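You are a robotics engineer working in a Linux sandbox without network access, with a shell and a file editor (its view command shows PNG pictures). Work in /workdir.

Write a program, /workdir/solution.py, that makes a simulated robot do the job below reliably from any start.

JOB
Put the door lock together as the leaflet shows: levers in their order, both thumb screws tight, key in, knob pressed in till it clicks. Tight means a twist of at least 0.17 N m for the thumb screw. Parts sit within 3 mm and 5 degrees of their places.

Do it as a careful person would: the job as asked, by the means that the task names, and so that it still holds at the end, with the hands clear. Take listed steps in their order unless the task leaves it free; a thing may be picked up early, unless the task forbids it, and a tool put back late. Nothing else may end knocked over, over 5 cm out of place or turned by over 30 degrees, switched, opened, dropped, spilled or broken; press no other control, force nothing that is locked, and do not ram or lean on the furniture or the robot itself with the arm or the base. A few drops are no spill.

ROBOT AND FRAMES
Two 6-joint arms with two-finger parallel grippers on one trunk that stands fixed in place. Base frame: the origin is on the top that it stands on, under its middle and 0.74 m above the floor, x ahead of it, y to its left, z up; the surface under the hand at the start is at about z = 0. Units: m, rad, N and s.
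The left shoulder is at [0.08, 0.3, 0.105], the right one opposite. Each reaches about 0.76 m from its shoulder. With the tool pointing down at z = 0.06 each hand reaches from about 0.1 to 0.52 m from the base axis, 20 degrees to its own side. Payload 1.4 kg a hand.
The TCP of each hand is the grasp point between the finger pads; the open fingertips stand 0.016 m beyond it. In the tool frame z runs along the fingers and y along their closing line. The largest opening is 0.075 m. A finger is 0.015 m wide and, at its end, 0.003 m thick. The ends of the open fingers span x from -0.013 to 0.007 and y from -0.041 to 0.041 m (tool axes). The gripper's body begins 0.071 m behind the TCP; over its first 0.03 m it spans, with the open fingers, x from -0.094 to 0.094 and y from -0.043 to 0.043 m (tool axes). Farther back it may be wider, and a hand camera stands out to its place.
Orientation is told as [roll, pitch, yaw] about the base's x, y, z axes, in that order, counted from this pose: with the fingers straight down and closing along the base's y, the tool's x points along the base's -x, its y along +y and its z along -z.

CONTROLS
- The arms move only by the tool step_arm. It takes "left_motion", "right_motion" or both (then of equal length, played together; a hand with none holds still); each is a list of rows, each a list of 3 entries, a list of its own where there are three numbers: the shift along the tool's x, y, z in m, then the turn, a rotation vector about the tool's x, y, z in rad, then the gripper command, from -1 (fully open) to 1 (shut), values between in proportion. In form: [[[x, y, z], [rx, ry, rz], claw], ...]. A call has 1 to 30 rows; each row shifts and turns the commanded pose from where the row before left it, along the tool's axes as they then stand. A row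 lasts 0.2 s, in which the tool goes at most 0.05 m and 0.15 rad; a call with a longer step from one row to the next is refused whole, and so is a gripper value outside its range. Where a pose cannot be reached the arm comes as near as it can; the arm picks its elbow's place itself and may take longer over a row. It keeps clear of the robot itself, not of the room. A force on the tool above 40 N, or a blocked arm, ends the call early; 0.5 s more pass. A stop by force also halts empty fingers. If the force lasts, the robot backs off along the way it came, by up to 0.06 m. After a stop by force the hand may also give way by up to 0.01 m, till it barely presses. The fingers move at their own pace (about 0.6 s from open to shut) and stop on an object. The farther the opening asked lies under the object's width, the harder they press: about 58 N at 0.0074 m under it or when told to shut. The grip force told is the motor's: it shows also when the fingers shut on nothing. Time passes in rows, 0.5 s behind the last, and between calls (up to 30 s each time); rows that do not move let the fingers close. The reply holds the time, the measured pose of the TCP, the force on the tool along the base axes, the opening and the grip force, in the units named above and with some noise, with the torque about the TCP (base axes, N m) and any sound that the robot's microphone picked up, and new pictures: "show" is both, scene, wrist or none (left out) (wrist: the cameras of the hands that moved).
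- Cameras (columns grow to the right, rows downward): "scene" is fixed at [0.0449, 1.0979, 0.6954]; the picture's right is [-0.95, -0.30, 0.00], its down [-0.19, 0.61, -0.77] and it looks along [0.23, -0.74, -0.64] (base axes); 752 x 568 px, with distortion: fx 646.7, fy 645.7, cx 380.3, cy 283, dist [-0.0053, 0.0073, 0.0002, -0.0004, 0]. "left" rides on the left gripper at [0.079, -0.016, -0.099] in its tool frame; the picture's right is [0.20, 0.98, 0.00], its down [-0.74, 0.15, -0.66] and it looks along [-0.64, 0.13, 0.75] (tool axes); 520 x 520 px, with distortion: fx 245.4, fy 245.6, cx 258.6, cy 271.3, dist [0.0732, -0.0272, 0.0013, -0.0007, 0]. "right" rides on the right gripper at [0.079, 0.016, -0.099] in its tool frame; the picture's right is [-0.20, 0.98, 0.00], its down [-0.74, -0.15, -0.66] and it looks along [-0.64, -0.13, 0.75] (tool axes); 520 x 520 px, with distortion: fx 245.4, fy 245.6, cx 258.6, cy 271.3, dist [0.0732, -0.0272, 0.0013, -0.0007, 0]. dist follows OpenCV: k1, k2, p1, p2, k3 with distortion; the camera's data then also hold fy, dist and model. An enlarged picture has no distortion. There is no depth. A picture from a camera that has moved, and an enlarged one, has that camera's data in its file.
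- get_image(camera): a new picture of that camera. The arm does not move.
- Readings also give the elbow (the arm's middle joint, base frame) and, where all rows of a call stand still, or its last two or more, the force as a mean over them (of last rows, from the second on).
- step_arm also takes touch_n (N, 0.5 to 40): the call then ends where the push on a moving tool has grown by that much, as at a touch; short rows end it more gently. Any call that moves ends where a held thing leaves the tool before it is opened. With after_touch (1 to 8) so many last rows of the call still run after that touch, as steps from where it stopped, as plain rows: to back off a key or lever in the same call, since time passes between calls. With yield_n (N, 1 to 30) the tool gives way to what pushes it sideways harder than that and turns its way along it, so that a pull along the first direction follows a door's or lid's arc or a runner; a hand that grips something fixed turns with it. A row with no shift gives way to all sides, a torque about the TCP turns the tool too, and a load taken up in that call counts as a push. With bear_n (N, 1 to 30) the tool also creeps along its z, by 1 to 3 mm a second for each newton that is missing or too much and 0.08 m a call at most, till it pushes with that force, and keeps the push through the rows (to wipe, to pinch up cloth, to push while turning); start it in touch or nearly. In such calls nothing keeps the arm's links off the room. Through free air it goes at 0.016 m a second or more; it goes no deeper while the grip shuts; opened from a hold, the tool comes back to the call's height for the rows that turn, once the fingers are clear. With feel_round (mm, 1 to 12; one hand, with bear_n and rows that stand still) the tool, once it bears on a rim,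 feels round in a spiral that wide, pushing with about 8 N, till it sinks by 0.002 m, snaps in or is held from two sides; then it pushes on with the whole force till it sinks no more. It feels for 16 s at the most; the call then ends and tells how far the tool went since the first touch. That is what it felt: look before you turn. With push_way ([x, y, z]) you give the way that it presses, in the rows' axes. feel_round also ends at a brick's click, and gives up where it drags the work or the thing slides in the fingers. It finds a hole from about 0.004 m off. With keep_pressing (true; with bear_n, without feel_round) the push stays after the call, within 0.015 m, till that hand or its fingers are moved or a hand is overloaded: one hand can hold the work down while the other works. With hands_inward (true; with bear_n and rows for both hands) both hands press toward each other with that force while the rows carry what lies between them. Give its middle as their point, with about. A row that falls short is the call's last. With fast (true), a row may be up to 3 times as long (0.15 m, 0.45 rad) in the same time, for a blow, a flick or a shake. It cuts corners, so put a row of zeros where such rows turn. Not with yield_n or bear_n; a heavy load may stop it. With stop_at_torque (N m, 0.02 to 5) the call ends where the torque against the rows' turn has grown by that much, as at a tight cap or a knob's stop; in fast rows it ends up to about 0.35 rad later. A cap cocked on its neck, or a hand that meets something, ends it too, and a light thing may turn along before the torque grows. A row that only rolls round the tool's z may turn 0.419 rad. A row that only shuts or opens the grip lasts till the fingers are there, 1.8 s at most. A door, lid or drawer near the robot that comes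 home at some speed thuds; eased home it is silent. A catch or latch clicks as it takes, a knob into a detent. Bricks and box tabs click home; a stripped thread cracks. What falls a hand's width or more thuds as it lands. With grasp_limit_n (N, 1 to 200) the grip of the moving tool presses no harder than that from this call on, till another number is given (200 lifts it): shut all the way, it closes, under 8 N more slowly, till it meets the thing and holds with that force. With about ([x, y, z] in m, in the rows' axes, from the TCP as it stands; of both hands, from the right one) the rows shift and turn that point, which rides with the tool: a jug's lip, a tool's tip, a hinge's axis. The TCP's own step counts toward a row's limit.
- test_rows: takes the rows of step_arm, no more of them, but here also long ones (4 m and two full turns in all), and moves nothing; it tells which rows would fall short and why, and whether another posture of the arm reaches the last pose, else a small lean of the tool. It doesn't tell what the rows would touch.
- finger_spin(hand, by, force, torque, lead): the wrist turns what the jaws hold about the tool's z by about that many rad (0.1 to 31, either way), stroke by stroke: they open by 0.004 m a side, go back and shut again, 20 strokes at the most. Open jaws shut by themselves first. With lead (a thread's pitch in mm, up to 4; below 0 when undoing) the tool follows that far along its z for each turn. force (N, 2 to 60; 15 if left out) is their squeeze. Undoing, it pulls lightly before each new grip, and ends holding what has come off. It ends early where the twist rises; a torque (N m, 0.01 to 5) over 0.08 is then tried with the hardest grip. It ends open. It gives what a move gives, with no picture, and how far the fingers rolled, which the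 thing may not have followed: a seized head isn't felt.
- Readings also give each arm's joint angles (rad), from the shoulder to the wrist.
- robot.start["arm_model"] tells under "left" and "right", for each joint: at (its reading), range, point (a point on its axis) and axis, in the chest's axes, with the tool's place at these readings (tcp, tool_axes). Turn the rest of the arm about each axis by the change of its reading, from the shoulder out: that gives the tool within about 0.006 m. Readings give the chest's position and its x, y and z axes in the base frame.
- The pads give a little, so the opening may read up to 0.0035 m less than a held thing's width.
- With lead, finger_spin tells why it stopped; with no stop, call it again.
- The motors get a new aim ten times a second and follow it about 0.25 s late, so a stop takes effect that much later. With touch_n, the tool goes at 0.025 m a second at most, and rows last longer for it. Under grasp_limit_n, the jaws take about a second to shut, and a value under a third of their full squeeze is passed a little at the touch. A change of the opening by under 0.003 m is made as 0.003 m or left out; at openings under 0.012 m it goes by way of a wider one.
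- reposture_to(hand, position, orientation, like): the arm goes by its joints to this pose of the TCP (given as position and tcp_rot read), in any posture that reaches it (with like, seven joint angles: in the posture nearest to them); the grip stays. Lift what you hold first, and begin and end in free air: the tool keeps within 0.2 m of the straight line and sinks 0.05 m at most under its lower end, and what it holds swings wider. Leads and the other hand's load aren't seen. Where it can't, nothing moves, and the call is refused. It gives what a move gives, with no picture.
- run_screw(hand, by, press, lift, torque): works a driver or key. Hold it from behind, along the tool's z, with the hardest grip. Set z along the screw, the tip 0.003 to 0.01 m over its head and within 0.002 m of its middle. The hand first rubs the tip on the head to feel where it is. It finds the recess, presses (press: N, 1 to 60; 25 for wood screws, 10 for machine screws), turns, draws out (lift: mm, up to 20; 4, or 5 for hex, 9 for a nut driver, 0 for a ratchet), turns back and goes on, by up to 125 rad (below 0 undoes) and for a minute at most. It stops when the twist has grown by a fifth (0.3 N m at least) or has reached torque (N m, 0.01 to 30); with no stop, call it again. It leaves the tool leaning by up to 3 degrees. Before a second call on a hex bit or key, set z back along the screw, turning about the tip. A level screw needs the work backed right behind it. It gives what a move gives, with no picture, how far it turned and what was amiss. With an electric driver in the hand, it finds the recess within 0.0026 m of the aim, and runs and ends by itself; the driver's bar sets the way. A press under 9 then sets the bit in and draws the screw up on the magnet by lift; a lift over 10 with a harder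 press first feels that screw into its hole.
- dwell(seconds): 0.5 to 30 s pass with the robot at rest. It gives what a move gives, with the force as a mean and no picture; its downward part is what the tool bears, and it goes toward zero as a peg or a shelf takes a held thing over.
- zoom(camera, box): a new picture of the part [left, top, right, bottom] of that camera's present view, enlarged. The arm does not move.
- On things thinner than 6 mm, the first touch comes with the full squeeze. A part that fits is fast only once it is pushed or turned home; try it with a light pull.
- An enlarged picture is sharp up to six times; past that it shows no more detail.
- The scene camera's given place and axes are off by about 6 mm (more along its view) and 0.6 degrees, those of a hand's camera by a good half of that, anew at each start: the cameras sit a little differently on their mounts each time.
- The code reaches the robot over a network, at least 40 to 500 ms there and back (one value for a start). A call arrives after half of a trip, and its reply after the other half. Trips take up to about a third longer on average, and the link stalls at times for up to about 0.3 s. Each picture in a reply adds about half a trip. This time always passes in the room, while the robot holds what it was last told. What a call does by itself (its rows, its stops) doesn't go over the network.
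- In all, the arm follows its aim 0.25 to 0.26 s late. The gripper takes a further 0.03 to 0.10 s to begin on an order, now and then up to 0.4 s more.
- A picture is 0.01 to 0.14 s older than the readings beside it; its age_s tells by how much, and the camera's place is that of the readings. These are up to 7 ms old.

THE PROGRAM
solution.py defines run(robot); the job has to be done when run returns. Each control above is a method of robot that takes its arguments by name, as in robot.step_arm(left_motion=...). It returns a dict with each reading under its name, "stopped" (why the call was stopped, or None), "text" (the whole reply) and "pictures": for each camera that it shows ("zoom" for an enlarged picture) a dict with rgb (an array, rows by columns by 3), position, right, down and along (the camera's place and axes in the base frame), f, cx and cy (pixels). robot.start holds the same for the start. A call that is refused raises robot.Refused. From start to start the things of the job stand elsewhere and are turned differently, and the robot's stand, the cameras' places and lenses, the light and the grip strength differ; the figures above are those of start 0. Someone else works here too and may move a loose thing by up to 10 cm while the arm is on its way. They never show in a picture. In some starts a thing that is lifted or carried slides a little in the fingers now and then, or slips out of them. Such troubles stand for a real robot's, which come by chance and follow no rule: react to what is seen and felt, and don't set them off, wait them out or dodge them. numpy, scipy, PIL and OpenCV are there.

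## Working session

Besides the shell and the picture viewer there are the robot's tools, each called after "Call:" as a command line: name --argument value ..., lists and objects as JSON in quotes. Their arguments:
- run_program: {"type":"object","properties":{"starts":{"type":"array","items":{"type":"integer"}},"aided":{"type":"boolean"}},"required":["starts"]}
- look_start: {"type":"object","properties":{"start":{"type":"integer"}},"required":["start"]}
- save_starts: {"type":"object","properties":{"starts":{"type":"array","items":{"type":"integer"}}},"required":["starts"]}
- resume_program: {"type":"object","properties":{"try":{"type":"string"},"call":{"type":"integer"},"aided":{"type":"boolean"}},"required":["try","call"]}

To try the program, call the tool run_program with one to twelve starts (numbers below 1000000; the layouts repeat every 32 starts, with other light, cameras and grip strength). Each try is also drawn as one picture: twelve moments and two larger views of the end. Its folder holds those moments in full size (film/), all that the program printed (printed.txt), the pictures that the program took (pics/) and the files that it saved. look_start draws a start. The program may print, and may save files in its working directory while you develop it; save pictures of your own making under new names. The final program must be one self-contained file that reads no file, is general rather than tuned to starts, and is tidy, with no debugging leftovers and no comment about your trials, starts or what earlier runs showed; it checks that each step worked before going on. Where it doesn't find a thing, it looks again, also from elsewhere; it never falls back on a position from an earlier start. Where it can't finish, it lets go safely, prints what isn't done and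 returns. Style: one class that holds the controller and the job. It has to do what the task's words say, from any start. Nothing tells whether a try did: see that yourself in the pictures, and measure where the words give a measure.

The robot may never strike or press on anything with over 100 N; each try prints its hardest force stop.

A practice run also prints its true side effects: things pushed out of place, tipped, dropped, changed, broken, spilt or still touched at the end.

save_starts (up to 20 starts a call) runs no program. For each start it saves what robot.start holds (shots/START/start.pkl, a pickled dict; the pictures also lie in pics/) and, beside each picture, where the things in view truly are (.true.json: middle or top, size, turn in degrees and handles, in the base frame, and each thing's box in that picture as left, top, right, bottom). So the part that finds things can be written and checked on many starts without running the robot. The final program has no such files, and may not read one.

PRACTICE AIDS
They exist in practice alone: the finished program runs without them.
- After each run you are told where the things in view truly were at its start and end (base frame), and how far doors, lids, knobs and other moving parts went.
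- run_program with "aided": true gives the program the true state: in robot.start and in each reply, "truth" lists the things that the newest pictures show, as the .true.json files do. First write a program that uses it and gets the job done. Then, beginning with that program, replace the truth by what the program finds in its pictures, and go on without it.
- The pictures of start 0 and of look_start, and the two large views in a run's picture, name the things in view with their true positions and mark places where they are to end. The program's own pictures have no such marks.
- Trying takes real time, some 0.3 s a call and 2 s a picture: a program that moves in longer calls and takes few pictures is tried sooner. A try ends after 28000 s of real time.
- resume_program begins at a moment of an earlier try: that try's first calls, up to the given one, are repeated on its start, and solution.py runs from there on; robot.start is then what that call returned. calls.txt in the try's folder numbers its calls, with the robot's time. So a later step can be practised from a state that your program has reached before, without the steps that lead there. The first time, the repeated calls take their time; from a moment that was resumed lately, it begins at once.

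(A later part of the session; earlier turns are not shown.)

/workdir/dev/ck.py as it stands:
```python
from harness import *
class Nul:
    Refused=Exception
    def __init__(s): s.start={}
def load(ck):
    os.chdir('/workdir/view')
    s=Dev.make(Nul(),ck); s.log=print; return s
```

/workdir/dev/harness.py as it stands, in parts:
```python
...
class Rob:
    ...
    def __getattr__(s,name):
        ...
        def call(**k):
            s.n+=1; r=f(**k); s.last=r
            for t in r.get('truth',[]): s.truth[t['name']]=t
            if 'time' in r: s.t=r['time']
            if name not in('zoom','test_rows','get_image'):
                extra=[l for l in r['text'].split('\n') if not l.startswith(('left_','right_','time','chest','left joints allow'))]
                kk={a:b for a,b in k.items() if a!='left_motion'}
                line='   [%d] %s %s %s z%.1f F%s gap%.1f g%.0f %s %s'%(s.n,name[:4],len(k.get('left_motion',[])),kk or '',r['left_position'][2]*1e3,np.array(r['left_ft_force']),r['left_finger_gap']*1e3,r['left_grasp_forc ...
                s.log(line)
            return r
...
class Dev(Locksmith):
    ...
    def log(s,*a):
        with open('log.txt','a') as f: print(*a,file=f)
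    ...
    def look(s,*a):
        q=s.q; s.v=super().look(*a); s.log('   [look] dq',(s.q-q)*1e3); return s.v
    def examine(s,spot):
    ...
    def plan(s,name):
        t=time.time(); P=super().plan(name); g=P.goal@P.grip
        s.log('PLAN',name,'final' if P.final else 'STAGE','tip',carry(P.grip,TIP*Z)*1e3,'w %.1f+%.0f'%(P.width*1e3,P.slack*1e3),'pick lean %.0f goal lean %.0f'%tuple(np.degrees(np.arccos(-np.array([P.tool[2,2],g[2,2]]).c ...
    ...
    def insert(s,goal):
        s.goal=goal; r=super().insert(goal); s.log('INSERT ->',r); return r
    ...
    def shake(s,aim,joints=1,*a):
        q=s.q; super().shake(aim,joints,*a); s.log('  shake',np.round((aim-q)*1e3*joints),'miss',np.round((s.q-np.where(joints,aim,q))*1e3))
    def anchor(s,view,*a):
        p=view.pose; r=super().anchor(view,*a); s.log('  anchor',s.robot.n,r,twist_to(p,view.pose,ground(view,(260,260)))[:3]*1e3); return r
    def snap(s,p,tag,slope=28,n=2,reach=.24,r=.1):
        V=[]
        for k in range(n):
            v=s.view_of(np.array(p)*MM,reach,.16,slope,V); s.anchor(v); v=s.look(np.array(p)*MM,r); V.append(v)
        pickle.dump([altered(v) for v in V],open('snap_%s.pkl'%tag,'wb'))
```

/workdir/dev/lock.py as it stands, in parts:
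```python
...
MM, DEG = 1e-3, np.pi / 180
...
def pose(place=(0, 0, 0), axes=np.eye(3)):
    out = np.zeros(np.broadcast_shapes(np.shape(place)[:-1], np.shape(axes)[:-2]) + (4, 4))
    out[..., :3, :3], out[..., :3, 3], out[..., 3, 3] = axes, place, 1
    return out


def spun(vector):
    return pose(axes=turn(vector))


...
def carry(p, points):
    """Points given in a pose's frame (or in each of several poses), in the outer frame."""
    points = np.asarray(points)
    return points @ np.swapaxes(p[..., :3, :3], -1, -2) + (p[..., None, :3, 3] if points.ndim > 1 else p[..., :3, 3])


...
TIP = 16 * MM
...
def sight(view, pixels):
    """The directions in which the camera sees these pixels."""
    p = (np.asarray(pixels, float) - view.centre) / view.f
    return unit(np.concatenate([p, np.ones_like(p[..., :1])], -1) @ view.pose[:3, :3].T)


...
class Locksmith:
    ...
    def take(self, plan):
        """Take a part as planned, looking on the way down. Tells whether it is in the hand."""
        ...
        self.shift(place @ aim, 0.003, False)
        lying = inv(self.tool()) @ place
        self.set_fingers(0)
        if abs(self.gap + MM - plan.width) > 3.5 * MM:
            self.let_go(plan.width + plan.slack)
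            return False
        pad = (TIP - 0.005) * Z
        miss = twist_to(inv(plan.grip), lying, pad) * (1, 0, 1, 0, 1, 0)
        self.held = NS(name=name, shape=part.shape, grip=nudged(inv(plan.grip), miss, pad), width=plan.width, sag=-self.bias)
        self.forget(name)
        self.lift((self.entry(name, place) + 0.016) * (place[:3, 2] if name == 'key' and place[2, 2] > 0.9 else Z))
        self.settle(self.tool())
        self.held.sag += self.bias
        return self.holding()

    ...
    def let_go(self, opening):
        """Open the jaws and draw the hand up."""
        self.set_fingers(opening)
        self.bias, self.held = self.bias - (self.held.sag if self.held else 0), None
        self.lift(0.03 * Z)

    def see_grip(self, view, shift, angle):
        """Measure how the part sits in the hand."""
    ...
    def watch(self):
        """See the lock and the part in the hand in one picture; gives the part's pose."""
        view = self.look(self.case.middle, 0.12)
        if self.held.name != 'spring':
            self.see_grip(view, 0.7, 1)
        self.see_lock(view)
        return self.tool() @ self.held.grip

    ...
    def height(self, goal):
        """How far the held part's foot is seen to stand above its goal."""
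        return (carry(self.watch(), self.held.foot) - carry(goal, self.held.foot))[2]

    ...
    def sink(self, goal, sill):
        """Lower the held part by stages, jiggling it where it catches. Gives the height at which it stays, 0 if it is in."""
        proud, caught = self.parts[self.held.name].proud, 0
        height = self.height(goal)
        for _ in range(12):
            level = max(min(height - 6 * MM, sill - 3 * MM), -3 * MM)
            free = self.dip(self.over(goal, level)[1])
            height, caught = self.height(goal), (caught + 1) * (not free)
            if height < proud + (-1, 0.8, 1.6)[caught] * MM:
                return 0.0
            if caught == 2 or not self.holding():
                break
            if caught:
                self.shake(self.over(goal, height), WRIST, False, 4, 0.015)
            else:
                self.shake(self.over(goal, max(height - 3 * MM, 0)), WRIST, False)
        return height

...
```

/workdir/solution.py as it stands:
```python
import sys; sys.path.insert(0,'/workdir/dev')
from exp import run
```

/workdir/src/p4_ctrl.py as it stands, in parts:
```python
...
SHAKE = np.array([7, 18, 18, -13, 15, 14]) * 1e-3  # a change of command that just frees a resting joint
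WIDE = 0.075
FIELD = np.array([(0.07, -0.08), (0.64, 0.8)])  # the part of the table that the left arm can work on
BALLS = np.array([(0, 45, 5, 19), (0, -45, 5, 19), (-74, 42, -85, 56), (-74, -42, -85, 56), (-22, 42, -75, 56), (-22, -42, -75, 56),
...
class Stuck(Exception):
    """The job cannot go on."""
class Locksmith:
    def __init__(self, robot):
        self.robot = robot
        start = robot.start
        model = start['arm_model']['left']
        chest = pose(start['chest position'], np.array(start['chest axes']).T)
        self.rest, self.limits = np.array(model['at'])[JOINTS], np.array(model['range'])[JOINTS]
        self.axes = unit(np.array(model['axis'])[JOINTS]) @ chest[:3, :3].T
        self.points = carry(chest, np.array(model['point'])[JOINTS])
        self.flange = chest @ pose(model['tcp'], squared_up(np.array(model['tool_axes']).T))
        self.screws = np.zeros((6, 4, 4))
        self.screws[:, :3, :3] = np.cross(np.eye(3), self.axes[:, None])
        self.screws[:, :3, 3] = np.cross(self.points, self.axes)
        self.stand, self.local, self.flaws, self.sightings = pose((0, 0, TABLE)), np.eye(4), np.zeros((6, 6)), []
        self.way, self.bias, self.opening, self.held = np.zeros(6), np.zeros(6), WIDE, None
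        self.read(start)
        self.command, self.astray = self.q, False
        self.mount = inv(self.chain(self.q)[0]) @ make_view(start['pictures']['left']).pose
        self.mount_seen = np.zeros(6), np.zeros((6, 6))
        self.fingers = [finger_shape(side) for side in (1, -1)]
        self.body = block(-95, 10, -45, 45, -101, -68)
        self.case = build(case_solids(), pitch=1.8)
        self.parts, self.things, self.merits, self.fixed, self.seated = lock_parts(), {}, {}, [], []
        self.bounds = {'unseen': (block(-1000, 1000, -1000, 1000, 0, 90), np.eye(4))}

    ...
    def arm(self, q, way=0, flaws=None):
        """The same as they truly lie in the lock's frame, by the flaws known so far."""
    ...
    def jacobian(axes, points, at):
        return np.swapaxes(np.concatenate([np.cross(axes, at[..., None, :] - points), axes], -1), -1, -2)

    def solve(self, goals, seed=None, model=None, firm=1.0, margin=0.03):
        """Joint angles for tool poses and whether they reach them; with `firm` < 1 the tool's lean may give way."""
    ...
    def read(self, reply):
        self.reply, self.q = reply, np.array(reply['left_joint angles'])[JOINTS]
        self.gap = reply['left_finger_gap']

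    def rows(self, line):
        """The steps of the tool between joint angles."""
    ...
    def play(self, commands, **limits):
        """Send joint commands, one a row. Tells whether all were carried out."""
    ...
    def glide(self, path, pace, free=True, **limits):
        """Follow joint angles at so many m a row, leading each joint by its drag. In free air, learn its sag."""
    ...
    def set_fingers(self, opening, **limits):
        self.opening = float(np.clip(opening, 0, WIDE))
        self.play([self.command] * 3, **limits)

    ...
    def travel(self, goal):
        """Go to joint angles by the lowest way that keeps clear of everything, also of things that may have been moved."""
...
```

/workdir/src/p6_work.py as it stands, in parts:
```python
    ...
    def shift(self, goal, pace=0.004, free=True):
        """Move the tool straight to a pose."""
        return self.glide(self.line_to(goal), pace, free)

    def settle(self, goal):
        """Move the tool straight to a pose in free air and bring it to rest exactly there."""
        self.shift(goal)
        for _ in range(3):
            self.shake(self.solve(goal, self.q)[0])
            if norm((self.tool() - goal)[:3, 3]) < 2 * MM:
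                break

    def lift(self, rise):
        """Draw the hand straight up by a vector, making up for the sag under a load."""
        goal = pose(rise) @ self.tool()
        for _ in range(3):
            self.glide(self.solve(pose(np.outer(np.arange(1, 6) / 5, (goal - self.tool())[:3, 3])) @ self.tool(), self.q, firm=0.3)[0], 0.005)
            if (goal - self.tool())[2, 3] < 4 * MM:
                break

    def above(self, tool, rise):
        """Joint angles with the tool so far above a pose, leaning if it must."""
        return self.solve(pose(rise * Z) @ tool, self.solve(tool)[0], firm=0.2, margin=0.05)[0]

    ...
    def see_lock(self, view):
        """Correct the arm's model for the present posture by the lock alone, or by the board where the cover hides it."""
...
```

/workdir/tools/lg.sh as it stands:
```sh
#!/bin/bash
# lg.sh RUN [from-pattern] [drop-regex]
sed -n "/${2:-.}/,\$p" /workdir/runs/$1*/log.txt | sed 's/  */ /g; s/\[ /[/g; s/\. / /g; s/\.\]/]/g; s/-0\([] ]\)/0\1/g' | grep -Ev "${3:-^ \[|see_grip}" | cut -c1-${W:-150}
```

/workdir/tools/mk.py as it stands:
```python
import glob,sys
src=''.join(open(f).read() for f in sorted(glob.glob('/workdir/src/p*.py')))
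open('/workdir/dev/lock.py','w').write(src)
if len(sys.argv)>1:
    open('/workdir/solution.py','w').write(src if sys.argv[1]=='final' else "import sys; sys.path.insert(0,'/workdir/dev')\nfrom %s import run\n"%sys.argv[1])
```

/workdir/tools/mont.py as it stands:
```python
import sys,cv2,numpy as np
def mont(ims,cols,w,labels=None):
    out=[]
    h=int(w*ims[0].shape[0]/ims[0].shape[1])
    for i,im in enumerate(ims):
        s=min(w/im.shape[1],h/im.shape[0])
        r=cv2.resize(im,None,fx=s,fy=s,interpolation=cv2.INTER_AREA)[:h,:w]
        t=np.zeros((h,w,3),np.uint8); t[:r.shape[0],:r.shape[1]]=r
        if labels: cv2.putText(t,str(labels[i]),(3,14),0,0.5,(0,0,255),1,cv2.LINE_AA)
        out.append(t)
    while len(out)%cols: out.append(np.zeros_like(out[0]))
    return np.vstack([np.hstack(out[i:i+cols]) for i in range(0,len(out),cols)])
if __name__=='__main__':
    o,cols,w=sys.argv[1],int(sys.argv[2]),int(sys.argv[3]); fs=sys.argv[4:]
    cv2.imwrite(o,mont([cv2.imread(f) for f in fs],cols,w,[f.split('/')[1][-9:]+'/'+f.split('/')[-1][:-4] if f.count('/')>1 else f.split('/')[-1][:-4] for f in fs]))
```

Call:
resume_program --try "026_start7" --call 341 --aided true

```text
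start 7: the program ran to its end; ended at 1042 s after 169 calls; force stops 0; side effects: none; picture: runs/027_start7/film.png
truly, at the start (base frame, m): latch bolt middle [0.435, 0.495, 0.022], turned -90.0 degrees; spindle follower middle [0.378, 0.406, 0.026], turned -109.0 degrees; coil spring middle [0.505, 0.267, 0.006], turned -81.0 degrees; dead bolt middle [0.173, 0.532, 0.022], turned -75.0 degrees; brass lock lever middle [0.31, 0.064, 0.023], turned -90.0 degrees; copper lock lever middle [0.2, 0.064, 0.023], turned -90.0 degrees; blued lock lever middle [0.255, 0.064, 0.023], turned -90.0 degrees; lock cover middle [0.425, 0.035, 0.03], turned -90.0 degrees; door key middle [0.205, 0.198, 0.05], turned -90.0 degrees; thumb screw middle [0.284, 0.557, 0.025], turned 174.0 degrees; thumb screw middle [0.219, 0.421, 0.025], turned 55.0 degrees; door knob middle [0.317, 0.607, 0.027], turned -112.0 degrees; lock case middle [0.33, 0.25, 0.026], turned -90.0 degrees; lock parts board middle [0.33, 0.25, 0.026], turned -90.0 degrees; door lock leaflet middle [0.61, 0.516, 0.133], turned -91.0 degrees; striped cloth middle [0.626, -0.116, 0.026], its own corners [[0.558, -0.107, 0.001], [0.621, -0.235, 0.001], [0.604, -0.209, 0.057], [0.653, 0.046, 0.001]], 18% lying open
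truly, at the end (base frame, m): latch bolt middle [0.356, 0.226, 0.029], turned -90.0 degrees; spindle follower middle [0.357, 0.274, 0.03], turned -90.0 degrees; coil spring middle [0.505, 0.267, 0.006], turned -81.0 degrees; dead bolt middle [0.308, 0.223, 0.029], turned -90.0 degrees; copper lock lever middle [0.2, 0.064, 0.023], turned -90.0 degrees; blued lock lever middle [0.255, 0.064, 0.023], turned -90.0 degrees; lock cover middle [0.331, 0.25, 0.045], turned -90.0 degrees; door key middle [0.205, 0.197, 0.05], turned -90.0 degrees; thumb screw middle [0.328, 0.308, 0.043], turned 106.0 degrees; thumb screw middle [0.219, 0.421, 0.025], turned 55.0 degrees; door knob middle [0.317, 0.607, 0.027], turned -112.0 degrees; lock case middle [0.33, 0.25, 0.026], turned -90.0 degrees; lock parts board middle [0.33, 0.25, 0.026], turned -90.0 degrees; striped cloth middle [0.626, -0.116, 0.026], its own corners [[0.558, -0.107, 0.001], [0.621, -0.235, 0.001], [0.604, -0.209, 0.057], [0.653, 0.046, 0.001]], 18% lying open; door lock leaflet middle [0.61, 0.516, 0.133], turned -91.0 degrees
['latch bolt', 'follower', 'dead bolt', 'brass lever', 'cover', 'first screw'] 510 943.4274260997772
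```

```bash
cd /workdir; grep -E "STROKE|crack|STOP" runs/027*/log.txt | cut -c1-220
```

```text
STROKE F15 g12 lim 0.17 Tz 0.00->0.09 went 169 yaw +187 z48 None
STROKE F15 g13 lim 0.17 Tz 0.04->0.06 went 168 yaw +189 z47 None
STROKE F15 g14 lim 0.17 Tz 0.03->0.08 went 169 yaw +190 z47 None
STROKE F15 g10 lim 0.17 Tz 0.01->0.06 went 169 yaw +187 z47 None
STROKE F15 g16 lim 0.17 Tz 0.01->0.06 went 168 yaw +189 z46 None
STROKE F15 g14 lim 0.17 Tz 0.02->0.10 went 168 yaw +190 z46 None
STROKE F15 g12 lim 0.17 Tz -0.01->0.09 went 169 yaw +188 z45 None
STROKE F15 g13 lim 0.17 Tz -0.01->0.09 went 169 yaw +189 z45 None
STROKE F15 g13 lim 0.17 Tz 0.04->0.09 went 169 yaw +190 z45 None
STROKE F15 g13 lim 0.17 Tz 0.00->0.10 went 169 yaw +187 z44 None
STROKE F15 g13 lim 0.17 Tz 0.01->0.06 went 169 yaw +189 z44 None
   [419] step 28 {'stop_at_torque': 0.17} z62.9 F[-2.5  0.1 -0.4] gap22.0 g12 STOP stopped in row 22 (left hand): the torque grew by the amount asked; the commanded pose is now the measured one stopped in row 22 (left ha
STROKE F15 g12 lim 0.17 Tz 0.02->-0.14 went 120 yaw +80 z44 stopped in row 22 (left hand): the torque grew by the amount asked; the commanded pose is now the measured one
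STROKE F15 g13 lim 0.17 Tz -0.05->0.19 went 168 yaw +2 z44 None
   [435] step 28 {'stop_at_torque': 0.17} z62.8 F[1.2 0.6 0.3] gap21.5 g22 STOP stopped in row 5 (left hand): the torque grew by the amount asked; the commanded pose is now the measured one stopped in row 5 (left hand): 
STROKE F22 g22 lim 0.17 Tz 0.00->-0.19 went 17 yaw +5 z44 stopped in row 5 (left hand): the torque grew by the amount asked; the commanded pose is now the measured one
STROKE F22 g19 lim 0 Tz 0.02->0.19 went 168 yaw +1 z44 None
   [451] step 28 {'stop_at_torque': 0.17} z62.9 F[3.2 1.5 1.4] gap21.5 g27 STOP stopped in row 6 (left hand): the torque grew by the amount asked; the commanded pose is now the measured one stopped in row 6 (left hand): 
STROKE F30 g27 lim 0.17 Tz 0.00->-0.19 went 19 yaw +1 z44 stopped in row 6 (left hand): the torque grew by the amount asked; the commanded pose is now the measured one
STROKE F30 g30 lim 0.22 Tz 0.02->0.31 went 167 yaw +4 z44 None
STROKE F30 g28 lim 0 Tz 0.03->0.34 went 167 yaw +2 z44 None
   [473] step 28 {'stop_at_torque': 0.25} z62.9 F[4.6 1.6 3.2] gap21.7 g34 STOP stopped in row 4 (left hand): the torque grew by the amount asked; the commanded pose is now the measured one stopped in row 4 (left hand): 
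STROKE F40 g34 lim 0.25 Tz 0.02->-0.29 went 6 yaw +0 z44 stopped in row 4 (left hand): the torque grew by the amount asked; the commanded pose is now the measured one
STROKE F40 g34 lim 0.3 Tz 0.04->0.41 went 168 yaw +4 z44 None
STROKE F40 g34 lim 0 Tz 0.02->0.48 went 166 yaw +2 z43 None
   [496] step 28 {'stop_at_torque': 0.4} z61.8 F[3.6 2.2 1.5] gap21.2 g56 STOP stopped in row 4 (left hand): the torque grew by the amount asked; the commanded pose is now the measured one stopped in row 4 (left hand): t
STROKE F58 g56 lim 0.4 Tz 0.01->-0.23 went 4 yaw +1 z43 stopped in row 4 (left hand): the torque grew by the amount asked; the commanded pose is now the measured one
STROKE F58 g56 lim 0 Tz -0.05->0.58 went 167 yaw +4 z43 None
```

```bash
cd /workdir
cat > src/p7_job.py <<'E'


    # ------------------------------------------------------------ tightening and pressing

    def upright(self, tip):
        """The tool's pose with the fingers straight down, their tips at a point and the wrist unrolled."""
        tools = pose(tip + TIP * Z) @ spun(np.outer(np.arange(0, 360, 5) * DEG, Z)) @ spun(np.pi * Y)
        q, reached = self.solve(tools)
        return tools[np.argmin(np.abs(q[:, 5]) + 9 * ~reached)]

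    def come_over(self, tool, opening):
        """Bring the empty hand to rest just above a pose at the lock, checking by sight."""
        self.opening = opening
        if not self.travel(self.above(tool, 0.03)):
            raise Stuck('the hand found no way to the lock')
        self.anchor(self.look(self.case.middle, 0.15))
        self.settle(pose(0.014 * Z) @ tool)
        self.see_lock(self.look(self.case.middle, 0.12))
        self.settle(pose(0.005 * Z) @ tool)

    def tighten(self, name):
        """Turn a screw down in strokes till the jaws slip on its head with enough twist. Tells whether it got tight."""
        arc = self.upright(carry(self.parts[name].seat, 0.0167 * Z)) @ spun(np.outer(np.linspace(-1.65, 1.65, 34), Z))
        self.come_over(arc[0], 0.034)
        self.shift(arc[0], 0.003, False)
        path, twists, squeeze = self.solve(arc)[0], [], 40
        for stroke in range(24):
            if stroke:
                self.set_fingers(0, grasp_limit_n=squeeze if stroke > 2 else 15)
            self.glide(path[1:], 0.04, False)
            twists.append(self.reply['left_wrist_torque'][2])
            self.set_fingers(0.034, grasp_limit_n=200)
            twist = min(twists[-2:]) - np.median(twists[:5])  # the first strokes run freely and show the arm's own friction
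            if twist > TIGHT or self.astray:
                break
            squeeze += 10 * (twist > TIGHT / 2)
            self.glide(path[-2::-1], 0.042)
            self.shake(path[0])
        self.lift(0.03 * Z)
        return twist > TIGHT

    def press(self, name):
        """Press on a part's top with the fingertips, ever harder, till it clicks. Tells whether it did."""
        shape, place = self.things[name]
        tool = self.upright(carry(place, shape.high[2] * Z))
        self.come_over(tool, 0.012)
        self.shift(pose(-2 * MM * Z) @ tool, 0.002, False)
        rest, self.clicked = self.command, False
        _, axes, points = self.arm(self.q)
        give = -self.jacobian(axes, points, carry(tool, TIP * Z))[2] / STIFFNESS
        for force in range(8, 37, 4):
            if not self.play(np.linspace(self.command, rest + force * give, 5)[1:]) or self.clicked:
                break
        if not self.astray:
            self.play(np.linspace(self.command, rest, 9)[1:])
        self.lift(0.025 * Z)
        return self.clicked
E
python - <<'E'
import re
p='/workdir/src/p4_ctrl.py'; s=open(p).read()
s=s.replace("WIDE = 0.075\n","STIFFNESS = np.array([80, 80, 80, 10, 10, 10])  # N m a radian\nWIDE = 0.075\nTIGHT = 0.22  # the twist (N m) from which a screw counts as tight, with room for the reading's noise\n")
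s=s.replace("        self.gap = reply['left_finger_gap']\n","        self.gap = reply['left_finger_gap']\n        self.clicked |= 'click' in reply.get('text', '')\n")
s=s.replace("        self.read(start)\n        self.command, self.astray = self.q, False\n","        self.clicked = self.astray = False\n        self.read(start)\n        self.command = self.q\n")
open(p,'w').write(s)
p='/workdir/src/p6_work.py'; s=open(p).read().rstrip('\n'); open(p,'w').write(s)
p='/workdir/dev/harness.py'; s=open(p).read()
s=s.replace("line='   [%d] %s %s %s z%.1f F%s gap%.1f g%.0f %s %s'%(s.n,name[:4],len(k.get('left_motion',[])),kk or '',r['left_position'][2]*1e3,np.array(r['left_ft_force']),","line='   [%d] %s %s %s z%.1f F%s T%.2f gap%.1f g%.0f %s %s'%(s.n,name[:4],len(k.get('left_motion',[])),kk or '',r['left_position'][2]*1e3,np.array(r['left_ft_force']),r['left_wrist_torque'][2],")
s=s.replace("    def snap(","""    def tighten(s,n): r=super().tighten(n); s.log('TIGHTEN',n,r); return r
    def press(s,n): r=super().press(n); s.log('PRESS',n,r); return r
    def snap(""")
s=s.replace("q=s.q; s.v=super().look(*a); s.log('   [look] dq',(s.q-q)*1e3); return s.v","s.v=super().look(*a); return s.v")
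open(p,'w').write(s)
E
echo '{"ck":"/workdir/runs/026_start7/ck_first_screw.pkl","parts":["second screw","key","knob","s.press(\"knob\")"]}' > dev/cfg.json; python tools/mk.py exp; python -c "
import sys; sys.path.insert(0,'dev')
from ck import *
s=load('/workdir/runs/026_start7/ck_first_screw.pkl')
for n in ('second screw','key','knob'): s.plan(n)
print(s.upright(np.array([-.02,.026,.1])))
"
```

```text
PLAN second screw final tip [ 0.  0. 14.] w 22.7+14 pick lean 1 goal lean 0 goal [ 52.    2.   18.8   0.    0.  135. ] 2s
PLAN key final tip [ 0.  0. 54.] w 4.8+14 pick lean 2 goal lean 0 goal [ -5. -41.   4.   0.   0.   0.] 0s
PLAN knob final tip [-1.5 -8.4 64.2] w 46.0+6 pick lean 3 goal lean 72 goal [-20.  26.   6.   0.   0. 180.] 3s
[[-0.2 -1.   0.  -0. ]
 [-1.   0.2  0.   0. ]
 [-0.   0.  -1.   0.1]
 [ 0.   0.   0.   1. ]]
```

Call:
resume_program --try "026_start7" --call 341 --aided true

```text
start 7: the program ran to its end; ended at 912 s after 227 calls; force stops 0; side effects: none; picture: runs/028_start7/film.png
truly, at the start (base frame, m): latch bolt middle [0.435, 0.495, 0.022], turned -90.0 degrees; spindle follower middle [0.378, 0.406, 0.026], turned -109.0 degrees; coil spring middle [0.505, 0.267, 0.006], turned -81.0 degrees; dead bolt middle [0.173, 0.532, 0.022], turned -75.0 degrees; brass lock lever middle [0.31, 0.064, 0.023], turned -90.0 degrees; copper lock lever middle [0.2, 0.064, 0.023], turned -90.0 degrees; blued lock lever middle [0.255, 0.064, 0.023], turned -90.0 degrees; lock cover middle [0.425, 0.035, 0.03], turned -90.0 degrees; door key middle [0.205, 0.198, 0.05], turned -90.0 degrees; thumb screw middle [0.284, 0.557, 0.025], turned 174.0 degrees; thumb screw middle [0.219, 0.421, 0.025], turned 55.0 degrees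; door knob middle [0.317, 0.607, 0.027], turned -112.0 degrees; lock case middle [0.33, 0.25, 0.026], turned -90.0 degrees; lock parts board middle [0.33, 0.25, 0.026], turned -90.0 degrees; door lock leaflet middle [0.61, 0.516, 0.133], turned -91.0 degrees; striped cloth middle [0.626, -0.116, 0.026], its own corners [[0.558, -0.107, 0.001], [0.621, -0.235, 0.001], [0.604, -0.209, 0.057], [0.653, 0.046, 0.001]], 18% lying open
truly, at the end (base frame, m): latch bolt middle [0.356, 0.226, 0.029], turned -90.0 degrees; spindle follower middle [0.356, 0.274, 0.03], turned -90.0 degrees; coil spring middle [0.505, 0.267, 0.006], turned -81.0 degrees; dead bolt middle [0.308, 0.223, 0.029], turned -90.0 degrees; copper lock lever middle [0.2, 0.064, 0.023], turned -90.0 degrees; blued lock lever middle [0.255, 0.064, 0.023], turned -90.0 degrees; lock cover middle [0.33, 0.25, 0.045], turned -90.0 degrees; door key middle [0.289, 0.258, 0.053], turned -89.0 degrees; thumb screw middle [0.328, 0.308, 0.048], turned 126.0 degrees; thumb screw middle [0.332, 0.198, 0.048], turned 114.0 degrees; door knob middle [0.319, 0.612, 0.028], turned -50.0 degrees; lock case middle [0.33, 0.25, 0.026], turned -90.0 degrees; lock parts board middle [0.33, 0.25, 0.026], turned -90.0 degrees; door lock leaflet middle [0.61, 0.516, 0.133], turned -91.0 degrees; striped cloth middle [0.626, -0.116, 0.026], its own corners [[0.558, -0.107, 0.001], [0.621, -0.235, 0.001], [0.604, -0.209, 0.057], [0.653, 0.046, 0.001]], 18% lying open
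un
    if name in s.parts: s.fit_part(name); s.keep(name)
                        ~~~~~~~~~~^^^^^^
  File "/workdir/dev/lock.py", line 1588, in fit_part
    plan = self.plan(name)
  File "/workdir/dev/harness.py", line 58, in plan
    t=time.time(); P=super().plan(name); g=P.goal@P.grip
                     ~~~~~~~~~~~~^^^^^^
  File "/workdir/dev/lock.py", line 1333, in plan
    raise Stuck(f'the {name} lies where the hand cannot take it')
lock.Stuck: the knob lies where the hand cannot take it

['latch bolt', 'follower', 'dead bolt', 'brass lever', 'cover', 'first screw', 'second screw', 'key'] 568 675.551962852478
```

```bash
cd /workdir; W=170 tools/lg.sh 028 . '^ \[|see_grip|shake' | head -120
```

```text
PLAN second screw final tip [0 0 14] w 22.7+14 pick lean 1 goal lean 0 goal [52 2 18.8 0 0 135 ] 1s
 anchor 343 True [0.2 1.1 0.1]
 take 344 second screw score 0.53 n 161 [-0.8 1.6 -1.7] [-0.9 -1.7 0 ]
 take 347 second screw score 0.50 n 161 [0.5 -0.6 0.8] [0.3 -0.8 0.1]
TAKE -> True gap 21.5
 anchor 356 True [0.5 0.3 0 ]
 WATCH 360 off [-2 -1 16] [2.7 0.6 0.1] L [-0.5 -0.4 -0.8]
 WATCH 362 off [0.3 1.6 16.4] [2.6 -0.1 0.1] L [0.2 0 0.5]
 dip 13 -> 10 lag 17
 WATCH 364 off [-0.2 1 13.4] [2 0.6 0.1] L [0.2 -0.1 0.7]
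 WATCH 365 off [-0.3 0.9 12.6] [1.9 0.8 0.1] L [0 0 -0.4]
 dip 25 -> 25 lag 21
 WATCH 368 off [-0.9 0.1 5 ] [0.2 1.6 0.3] L [-1 0.9 -0.1]
 dip 24 -> 9 HELD lag 35
 WATCH 372 off [-1 0.1 4 ] [-0.7 0.7 0 ] L [0.4 0 0.2]
INSERT -> True
== checkpoint held second screw call 372 t 622 real 69
 locate 375 [-0.2 0.2 4.4] [-0.4 -0.3 0 ]
SITS second screw True
== checkpoint second screw call 375 t 626 real 75
PLAN key final tip [0 0 54] w 4.8+14 pick lean 2 goal lean 0 goal [-5 -41 4 0 0 0] 0s
 anchor 377 True [-0.9 -0.7 1.2]
 take 378 key score 0.42 n 176 [3.2 1.6 1 ] [4.3 -0.4 -0.2]
 take 382 key score 0.40 n 150 [-2.9 -0.4 -0.6] [-1.9 -1.4 0 ]
TAKE -> True gap 4.1
 anchor 391 True [0.4 -0.4 0.4]
 WATCH 395 off [-0.8 -1.1 32 ] [7.5 -2.8 -0.5] L [0.5 -0.9 -1.5]
 WATCH 397 off [0.3 0.9 32.4] [7.8 -2.9 -0.2] L [-0.3 0.1 0.1]
 WATCH 399 off [-0.2 2.6 32.2] [8 -2.5 0.7] L [0.4 -0.1 0 ]
 WATCH 401 off [-0.1 2 32.2] [7.9 -1.9 -0.4] L [-0.4 0 0 ]
 WATCH 403 off [0 1.8 32.3] [7.9 -1.7 -0.3] L [-0.1 0.2 0 ]
 WATCH 405 off [0.6 2.5 32.3] [8 -2 0.4] L [-0.1 0 0.1]
 WATCH 407 off [0.1 1.8 32.4] [7.9 -1.6 0.2] L [-0.2 0 0.1]
 WATCH 408 off [0.1 1.8 32.3] [7.9 -1.5 0.2] L [0 0.1 0 ]
 dip 44 -> 47 lag 11
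 WATCH 411 off [0 -0.4 22.2] [5.8 0.7 0.6] L [1.4 0.3 -0.8]
 dip 32 -> 38 lag 10
 WATCH 415 off [-0.2 -0.3 14.8] [4.2 1.5 -0.2] L [0.4 -0.1 0.5]
 dip 34 -> 33 lag 7
 WATCH 418 off [-0.3 -0.1 7.8] [3 1.9 -0.2] L [-0.5 0.4 -0.2]
 dip 33 -> 34 lag 14
 WATCH 422 off [-0.1 0.2 1.1] [2.2 2.3 -0.4] L [0.1 0 -0.1]
 dip 24 -> 26 lag 25
 WATCH 427 off [0.8 -0.1 -1.3] [1.1 1.8 -0.5] L [-1.2 -0.3 0.5]
INSERT -> True
== checkpoint held key call 427 t 698 real 203
 locate 430 [-1.9 0.2 -1.4] [-1.3 -3.3 1.1]
 anchor 432 True [-0.6 -0.7 -0.8]
 locate 432 [-2.3 0.2 -0.3] [-1.2 -4.4 1.5]
 anchor 434 True [0.6 1.4 -0.1]
 locate 434 [-2.7 0 -0.4] [-1 -4.3 1.6]
SITS key False
PLAN key final tip [0 0 54] w 4.8+14 pick lean 4 goal lean 0 goal [-5 -41 4 0 0 0] 0s
 anchor 437 True [-0.7 -0.5 0.9]
 take 438 key score 0.59 n 156 [1.2 0.5 0.5] [0 -1.3 0.4]
 take 441 key score 0.57 n 155 [-0.7 0.1 0 ] [0.2 -0.1 -0.1]
TAKE -> True gap 4.1
 anchor 451 True [0.5 -0.9 0.1]
 WATCH 455 off [-0.6 -1.3 31.8] [7.6 -2.6 -0.1] L [-0.4 -0.2 -1.4]
 WATCH 457 off [-0.3 1 32.2] [8 -2.3 0 ] L [0.6 -0.3 0.5]
 WATCH 459 off [1.1 2.2 32.2] [8.2 -2.9 0.2] L [-0.2 0.2 0 ]
 WATCH 461 off [1.2 3.1 32.4] [8.3 -2.9 0 ] L [0.3 -0.1 -0.3]
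 WATCH 463 off [-0.2 2.6 32.4] [8.3 -2.4 0.5] L [0.1 0 0.1]
 WATCH 465 off [0.7 2.1 32.4] [8.2 -3 -0.2] L [-0.2 0.1 -0.1]
 WATCH 466 off [0.7 2.1 32.5] [8.2 -2.8 -0.2] L [0 0 -0.1]
 dip 45 -> 48 lag 11
 WATCH 470 off [-0.2 0.1 22.6] [6.1 -1.6 -0.5] L [0.3 0.2 0.1]
 dip 33 -> 30 lag 10
 WATCH 473 off [0.3 0.1 16.8] [5.1 -1.3 -0.1] L [-0.2 -0.1 0 ]
 dip 32 -> 31 lag 9
 WATCH 476 off [0.4 0.1 10.1] [3.8 -0.9 0.1] L [0.5 0.2 -0.2]
 dip 34 -> 35 lag 11
 WATCH 480 off [1 0.1 2.7] [2.4 0.1 0 ] L [1.2 0.5 -0.3]
 dip 32 -> 30 lag 30
 WATCH 485 off [0.5 1.1 2.2] [1 1.1 0.4] L [-0.4 -0.3 0.8]
 dip 30 -> 15 HELD lag 35
 WATCH 489 off [0.4 0.7 2.8] [-0.4 1.6 -0.3] L [-0.3 0 0.9]
 dip 31 -> 5 HELD lag 35
 WATCH 492 off [1.6 0.5 2.6] [-0.5 1 -1.1] L [0.4 0.5 -0.4]
 dip -17 -> -25 lag -12
 WATCH 495 off [2 -0.8 4.7] [-0.5 0.2 -1.9] L [0.2 -0.9 1.1]
 WATCH 497 off [2.7 0.6 1.7] [1.6 -0.3 -0.6] L [0 0.5 -2.9]
 dip -22 -> -21 lag -26
 WATCH 501 off [3.1 1 4.5] [3.1 -1 0.9] L [0.2 -0.4 -0.8]
 WATCH 503 off [2.9 1.1 3.5] [3.7 -1.9 -0.4] L [-0.6 0.6 -0.6]
 dip -12 -> -13 lag -22
 WATCH 507 off [2.9 1.7 7.8] [1.9 -2.4 0.6] L [0.1 0.3 2.1]
 WATCH 509 off [4.4 2.3 5.4] [3 -2.8 0.2] L [1 1.4 -2.1]
 WATCH 511 off [4.2 2.1 6 ] [2.4 -3.2 0.8] L [1.3 0.3 1.1]
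 WATCH 513 off [4.7 2.2 5.7] [2.5 -3.6 -0.2] L [-0.2 0.2 -0.4]
 WATCH 515 off [5.4 2 5.8] [2.5 -3.9 -0.9] L [0.4 0.4 0.4]
 WATCH 517 off [4.8 2.3 6.1] [2.6 -3.5 0.5] L [0.3 -0.2 -0.1]
 dip 35 -> 36 lag 26
 WATCH 521 off [4.8 0.8 0.2] [1.9 -2.3 -0.1] L [-0.1 -0.2 0.4]
 dip 24 -> 21 lag 35
 WATCH 526 off [4.8 1 0.1] [1.2 -2.2 0 ] L [0 0 0]
 dip 23 -> 2 HELD lag 35
 WATCH 529 off [4.5 0.6 -0.1] [1.2 -2.4 0.1] L [0 0 0]
INSERT -> True
== checkpoint held key call 529 t 836 real 555
 locate 532 [-1.4 -0.5 -0.6] [-0.5 -1.2 -0.6]
SITS key True
== checkpoint key call 532 t 840 real 560
PLAN knob final tip [-2.9 -8 64.2] w 46.0+10 pick lean 12 goal lean 72 goal [-20 26 6 0 0 180] 2s
 anchor 534 True [-2.3 0.8 -3.5]
 take 535 knob score 0.55 n 355 [-1.5 0.8 -2.8] [-0.9 -3 -0.2]
 take 540 knob score 0.60 n 329 [0.1 0.1 -0.9] [6.2 -1.8 -0.7]
TAKE -> False gap 40.3
== checkpoint held knob call 547 t 875 real 622
 anchor 552 True [1.9 -0.6 -0.5]
 anchor 554 True [0.4 -0.5 -0.2]
 anchor 557 True [-0.1 -0.8 -1.8]
 id 558 [('knob', 0.42), ('first screw', 0.19)]
examine [-366.6 -9.4] -> [('knob', array([-335., -40., 7., -87., 26., 103]))] 12s
 anchor 560 True [-0.5 1 -0.7]
 anchor 563 True [0 1 -0.5]
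 id 564 [('first screw', 0.17), ('key', 0.06)]
examine [55.5 -125.5] -> [] 15s
 anchor 566 True [1.2 1.5 -0.1]
 anchor 568 True [0 0 0]
```

View /workdir/runs/028_start7/film.png

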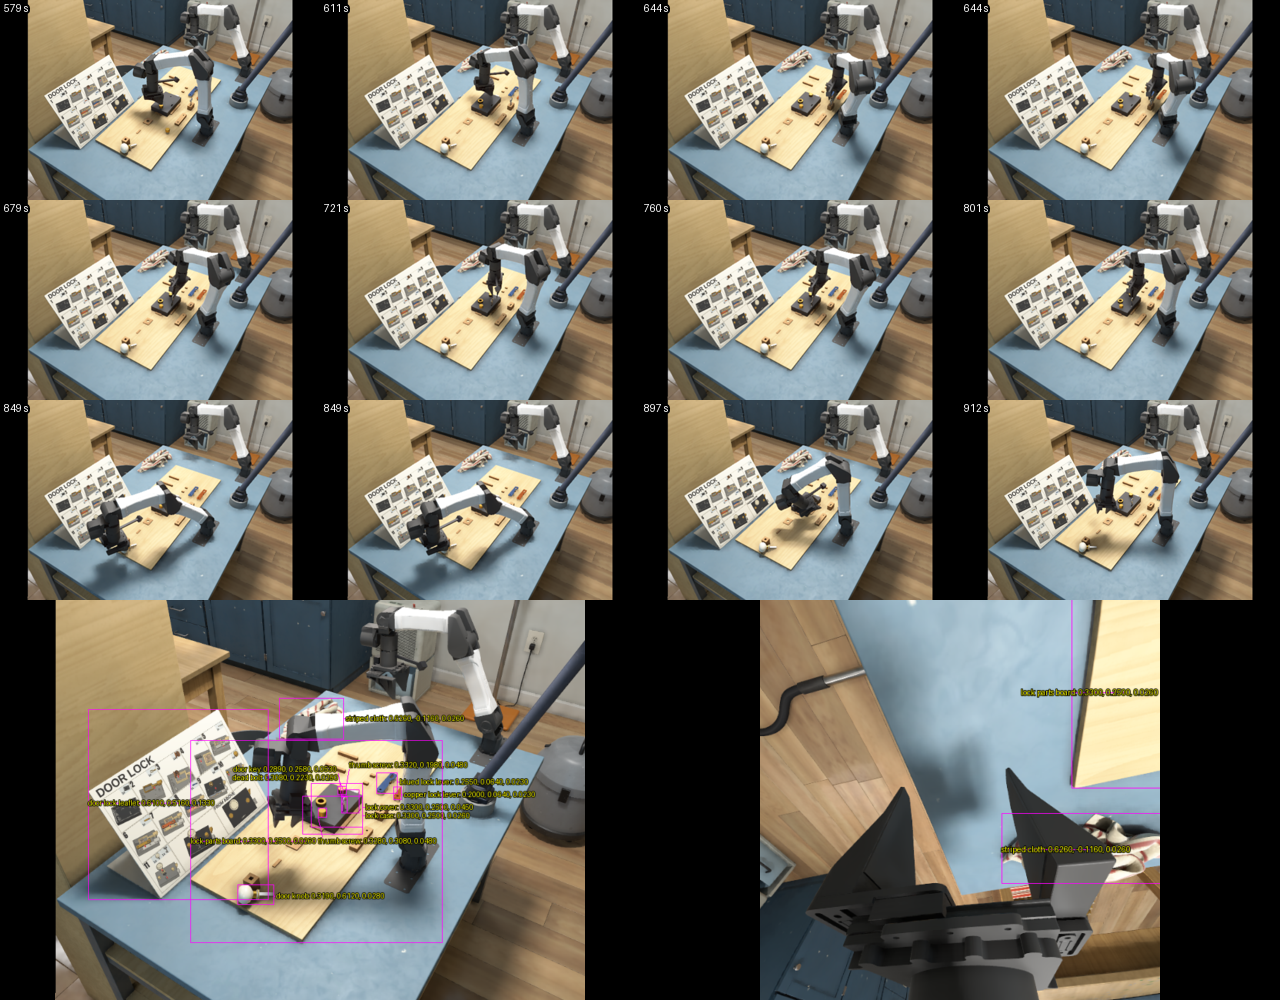

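```bash
cd /workdir; W=170 tools/lg.sh 028 'PLAN knob' 'xxx' | head -32; ls runs/028*/ov | tail -8; python tools/mont.py view/m.jpg 2 1400 runs/028*/ov/053[5]* runs/028*/ov/0540* runs/028*/ov/0558*
```

```text
PLAN knob final tip [-2.9 -8 64.2] w 46.0+10 pick lean 12 goal lean 72 goal [-20 26 6 0 0 180] 2s
 [533] step 30 z89.0 F[-5.9 -8.7 -3.4] T-0.04 gap56.0 g0 
 anchor 534 True [-2.3 0.8 -3.5]
 take 535 knob score 0.55 n 355 [-1.5 0.8 -2.8] [-0.9 -3 -0.2]
 [536] step 9 z63.0 F[0 0.4 2.6] T0.02 gap56.0 g0 
 [537] step 11 z56.4 F[2.7 5 2 ] T0.01 gap56.0 g0 
 shake [-1 1 7 -14 -13 -5] miss [1 18 -12 7 3 -2]
 [538] step 11 z58.4 F[1 0.9 -0.2] T0.02 gap56.0 g0 
 shake [-1 -18 12 -7 -3 2] miss [1 7 -2 3 3 1]
 [539] step 11 z59.1 F[1.3 1.1 0 ] T0.01 gap56.0 g0 
 shake [-1 -7 2 -3 -3 -1] miss [1 2 4 -2 1 1]
 take 540 knob score 0.60 n 329 [0.1 0.1 -0.9] [6.2 -1.8 -0.7]
 [541] step 11 z47.9 F[5.8 10.9 1 ] T0.05 gap56.0 g0 
 [542] step 12 z51.7 F[1.4 3.1 -0.6] T0.00 gap56.0 g0 
 shake [-2 -9 1 2 -5 -2] miss [2 3 -1 2 -4 -2]
 [543] step 3 z44.8 F[4 8.8 2.7] T0.03 gap56.0 g0 
 [544] step 3 z44.6 F[3.4 5.8 1.3] T-0.01 gap44.9 g56 
 [545] step 6 z65.1 F[-2.6 -4.4 -4.2] T0.03 gap40.3 g54 
 [546] step 2 z65.1 F[-0.8 -0.3 -1.4] T-0.01 gap40.3 g56 
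 [547] step 12 z65.1 F[1 2.8 -0.2] T0.02 gap40.3 g56 
 shake [0 0 0 1 -2 0] miss [0 -4 5 -4 4 0]
TAKE -> False gap 40.3
== checkpoint held knob call 547 t 875 real 622
 [548] step 3 z65.0 F[0.6 1.4 -0.5] T0.01 gap40.6 g29 
 [549] step 7 z91.7 F[-0.3 0.3 -0.4] T0.00 gap38.3 g0 STOP stopped in row 6 (left hand): the held thing left the tool; the commanded pose is now the measured one stopped 
 [550] repo 0 {'hand': 'left', 'position': [0.32011940113224846, 0.638253458222272, 0.09724134625679975], 'like': [-1.0534946027828689, 0.8212567106160885, 0.0, 0.8192960
 [551] step 14 z220.8 F[2.2 6.6 4.4] T-0.07 gap38.3 g0 
 anchor 552 True [1.9 -0.6 -0.5]
 [553] step 8 z144.0 F[0.9 0.5 2.8] T0.10 gap38.3 g0 
 anchor 554 True [0.4 -0.5 -0.2]
 [556] step 10 z154.6 F[-2 0.3 -3.4] T-0.06 gap38.3 g0 
 anchor 557 True [-0.1 -0.8 -1.8]
0529_watch.jpg
0532_locate.jpg
0535_take.jpg
0540_take.jpg
0558_id0.jpg
0558_id1.jpg
0564_id0.jpg
0564_id1.jpg
```

View /workdir/view/m.jpg

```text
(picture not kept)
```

```bash
cd /workdir; cat > dev/x2.py <<'E'
from lock import *
def tr(s,name='door knob',tag=''):
    r=s.robot.get_image(camera='left'); cv2.imwrite('x_%04d.jpg'%s.robot.n,r['pictures']['left']['rgb'][...,::-1])
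    s.log('TRUE',tag,s.robot.n,'gap %.1f'%(s.gap*1e3),[(t['centre'],t.get('yaw'),t.get('tilt')) for t in r.get('truth',[]) if t['name']==name])
def grasp(s,force):
    plan=s.plan('knob'); sf,lift=s.set_fingers,s.lift
    def set_fingers(o,**k):
        if o==0: tr(s,tag='before'); k['grasp_limit_n']=force
        sf(o,**k); tr(s,tag='fingers')
    def lf(r):
        for k in range(3): s.shift(pose(r/3)@s.tool(),.003); tr(s,tag='lift')
    s.set_fingers,s.lift=set_fingers,lf
    s.take(plan); del s.set_fingers,s.lift
    for k in range(3): s.lift(.012*Z); tr(s,tag='up')
    s.robot.dwell(seconds=15); s.play([s.command]); tr(s,tag='dwell')
E
python - <<'E'
p='/workdir/src/p6_work.py'; s=open(p).read()
s=s.replace("""        self.set_fingers(opening)
        self.bias, self.held""","""        self.set_fingers(max(opening, self.gap + 0.006))
        self.bias, self.held""")
s=s.replace("""        if self.held.name != 'spring':
            self.see_grip(view, 0.7, 1)""","""        if self.held.name != 'spring' and not self.held.sunk:
            self.see_grip(view, 0.7, 1)""")
s=s.replace("width=plan.width, sag=-self.bias)","width=plan.width, sag=-self.bias,\n                       sunk=False)")
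s=s.replace("""            height, caught = self.height(goal), (caught + 1) * (not free)
""","""            height, caught = self.height(goal), (caught + 1) * (not free)
            self.held.sunk = self.held.name == 'key' and height < 0.018
""")
open(p,'w').write(s)
E
echo '{"ck":"/workdir/runs/028_start7/ck_key.pkl","parts":["import x2; x2.tr(s,\"door key\"); x2.grasp(s,200)"]}' > dev/cfg.json; python tools/mk.py exp
```

```text
(no output)
```

Call:
resume_program --try "028_start7" --call 532 --aided true

```text
start 7: the program ran to its end; ended at 910 s after 36 calls; force stops 0; side effects: lock knob is still touched; picture: runs/029_start7/film.png
truly, at the start (base frame, m): latch bolt middle [0.435, 0.495, 0.022], turned -90.0 degrees; spindle follower middle [0.378, 0.406, 0.026], turned -109.0 degrees; coil spring middle [0.505, 0.267, 0.006], turned -81.0 degrees; dead bolt middle [0.173, 0.532, 0.022], turned -75.0 degrees; brass lock lever middle [0.31, 0.064, 0.023], turned -90.0 degrees; copper lock lever middle [0.2, 0.064, 0.023], turned -90.0 degrees; blued lock lever middle [0.255, 0.064, 0.023], turned -90.0 degrees; lock cover middle [0.425, 0.035, 0.03], turned -90.0 degrees; door key middle [0.205, 0.198, 0.05], turned -90.0 degrees; thumb screw middle [0.284, 0.557, 0.025], turned 174.0 degrees; thumb screw middle [0.219, 0.421, 0.025], turned 55.0 degrees; door knob middle [0.317, 0.607, 0.027], turned -112.0 degrees; lock case middle [0.33, 0.25, 0.026], turned -90.0 degrees; lock parts board middle [0.33, 0.25, 0.026], turned -90.0 degrees; door lock leaflet middle [0.61, 0.516, 0.133], turned -91.0 degrees; striped cloth middle [0.626, -0.116, 0.026], its own corners [[0.558, -0.107, 0.001], [0.621, -0.235, 0.001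], [0.604, -0.209, 0.057], [0.653, 0.046, 0.001]], 18% lying open
truly, at the end (base frame, m): dead bolt middle [0.308, 0.223, 0.029], turned -89.0 degrees; copper lock lever middle [0.2, 0.064, 0.023], turned -90.0 degrees; blued lock lever middle [0.255, 0.064, 0.023], turned -90.0 degrees; lock cover middle [0.331, 0.25, 0.045], turned -90.0 degrees; thumb screw middle [0.328, 0.308, 0.048], turned 127.0 degrees; door knob middle [0.317, 0.612, 0.08], turned -118.0 degrees; door lock leaflet middle [0.61, 0.516, 0.133], turned -91.0 degrees; striped cloth middle [0.626, -0.116, 0.026], its own corners [[0.558, -0.107, 0.001], [0.621, -0.235, 0.001], [0.604, -0.209, 0.057], [0.653, 0.046, 0.001]], 18% lying open; lock case middle [0.33, 0.25, 0.026], turned -90.0 degrees; lock parts board middle [0.33, 0.25, 0.026], turned -90.0 degrees
['latch bolt', 'follower', 'dead bolt', 'brass lever', 'cover', 'first screw', 'second screw', 'key'] 568 94.21568298339844
```

```bash
cd /workdir; W=170 tools/lg.sh 029 . 'shake' | head -60; ls runs/029*/x_*; python tools/mont.py view/m.jpg 3 1200 $(ls runs/029*/x_* | sed -n '2p;3p;4p;6p;8p;10p')
```

```text
TRUE 533 gap 9.9 [([0.253, 0.231, 0.017], -172.0, 87)]
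PLAN knob final tip [-2.9 -8 64.2] w 46.0+10 pick lean 12 goal lean 72 goal [-20 26 6 0 0 180] 2s
 [534] step 30 z90.0 F[-5.3 -8.7 -3.2] T-0.07 gap55.7 g0 
 anchor 535 True [-2.6 -0.3 -0.9]
 take 536 knob score 0.56 n 357 [-1.7 -0.1 -1.1] [-0.2 -3.5 -0.1]
 [537] step 10 z64.1 F[0.9 2.6 5.6] T0.08 gap55.7 g0 
 [538] step 11 z57.2 F[-2.1 -1.9 -0.6] T0.00 gap55.7 g0 
 [539] step 11 z56.9 F[-3 -3.7 -1.3] T-0.03 gap55.7 g0 
 [540] step 11 z57.1 F[1.9 3.9 0.3] T0.02 gap55.7 g0 
 take 541 knob score 0.61 n 335 [-0.2 0.1 -0.4] [6.1 -1.3 -0.6]
 [542] step 11 z45.2 F[5.6 10.2 1 ] T0.04 gap55.7 g0 
 [543] step 12 z54.5 F[2.1 5.5 1.3] T0.02 gap55.7 g0 
 [544] step 12 z54.9 F[-0.2 0.4 -0.6] T0.01 gap55.7 g0 
 [545] step 12 z54.8 F[1.3 2.8 1.7] T-0.01 gap55.7 g0 
 [546] step 4 z47.5 F[1.2 1.9 1.8] T0.04 gap55.7 g0 
TRUE before 547 gap 55.7 [([0.317, 0.607, 0.027], -112.0, 73)]
 [548] step 3 {'grasp_limit_n': 200} z47.9 F[2.1 3.8 3.7] T-0.04 gap44.9 g55 
TRUE fingers 549 gap 44.9 [([0.316, 0.607, 0.027], -119.0, 73)]
 [550] step 4 z53.4 F[-3.1 -6.6 -3.9] T0.01 gap45.2 g56 
TRUE lift 551 gap 45.2 [([0.317, 0.608, 0.032], -119.0, 73)]
 [552] step 4 z56.9 F[-1.9 -4.7 -3.1] T0.02 gap45.2 g57 
TRUE lift 553 gap 45.2 [([0.317, 0.609, 0.035], -119.0, 73)]
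 [554] step 4 z62.2 F[-2.7 -6.1 -4.4] T0.00 gap45.2 g56 
TRUE lift 555 gap 45.2 [([0.317, 0.609, 0.041], -119.0, 73)]
 [556] step 2 z62.4 F[-3.7 -9.1 -3.9] T0.05 gap45.2 g56 
 [557] step 12 z60.8 F[-1.8 -4.1 -3.8] T0.05 gap45.2 g57 
 [558] step 12 z61.3 F[-0.7 -2.7 -2.6] T-0.02 gap45.2 g56 
TAKE -> True gap 45.2
 [559] step 4 z76.2 F[-3.3 -7.7 -3.6] T-0.02 gap45.2 g56 
TRUE up 560 gap 45.2 [([0.317, 0.612, 0.055], -119.0, 72)]
 [561] step 4 z91.1 F[-4.1 -9.7 -4.1] T-0.06 gap45.2 g56 
TRUE up 562 gap 45.2 [([0.317, 0.612, 0.069], -119.0, 72)]
 [563] step 4 z99.3 F[-1.8 -3 -3.8] T-0.09 gap45.2 g56 
 [564] step 2 z101.5 F[4 7 -0.6] T-0.04 gap45.2 g56 
TRUE up 565 gap 45.2 [([0.317, 0.612, 0.078], -118.0, 72)]
 [566] dwel 0 {'seconds': 15} z102.9 F[2.3 5 -0.1] T-0.06 gap45.2 g56 
 [567] step 1 z102.9 F[2.6 5.7 -1 ] T-0.11 gap45.2 g56 
TRUE dwell 568 gap 45.2 [([0.317, 0.612, 0.08], -118.0, 72)]
runs/029_start7/x_0533.jpg
runs/029_start7/x_0547.jpg
runs/029_start7/x_0549.jpg
runs/029_start7/x_0551.jpg
runs/029_start7/x_0553.jpg
runs/029_start7/x_0555.jpg
runs/029_start7/x_0560.jpg
runs/029_start7/x_0562.jpg
runs/029_start7/x_0565.jpg
runs/029_start7/x_0568.jpg
```

View /workdir/view/m.jpg

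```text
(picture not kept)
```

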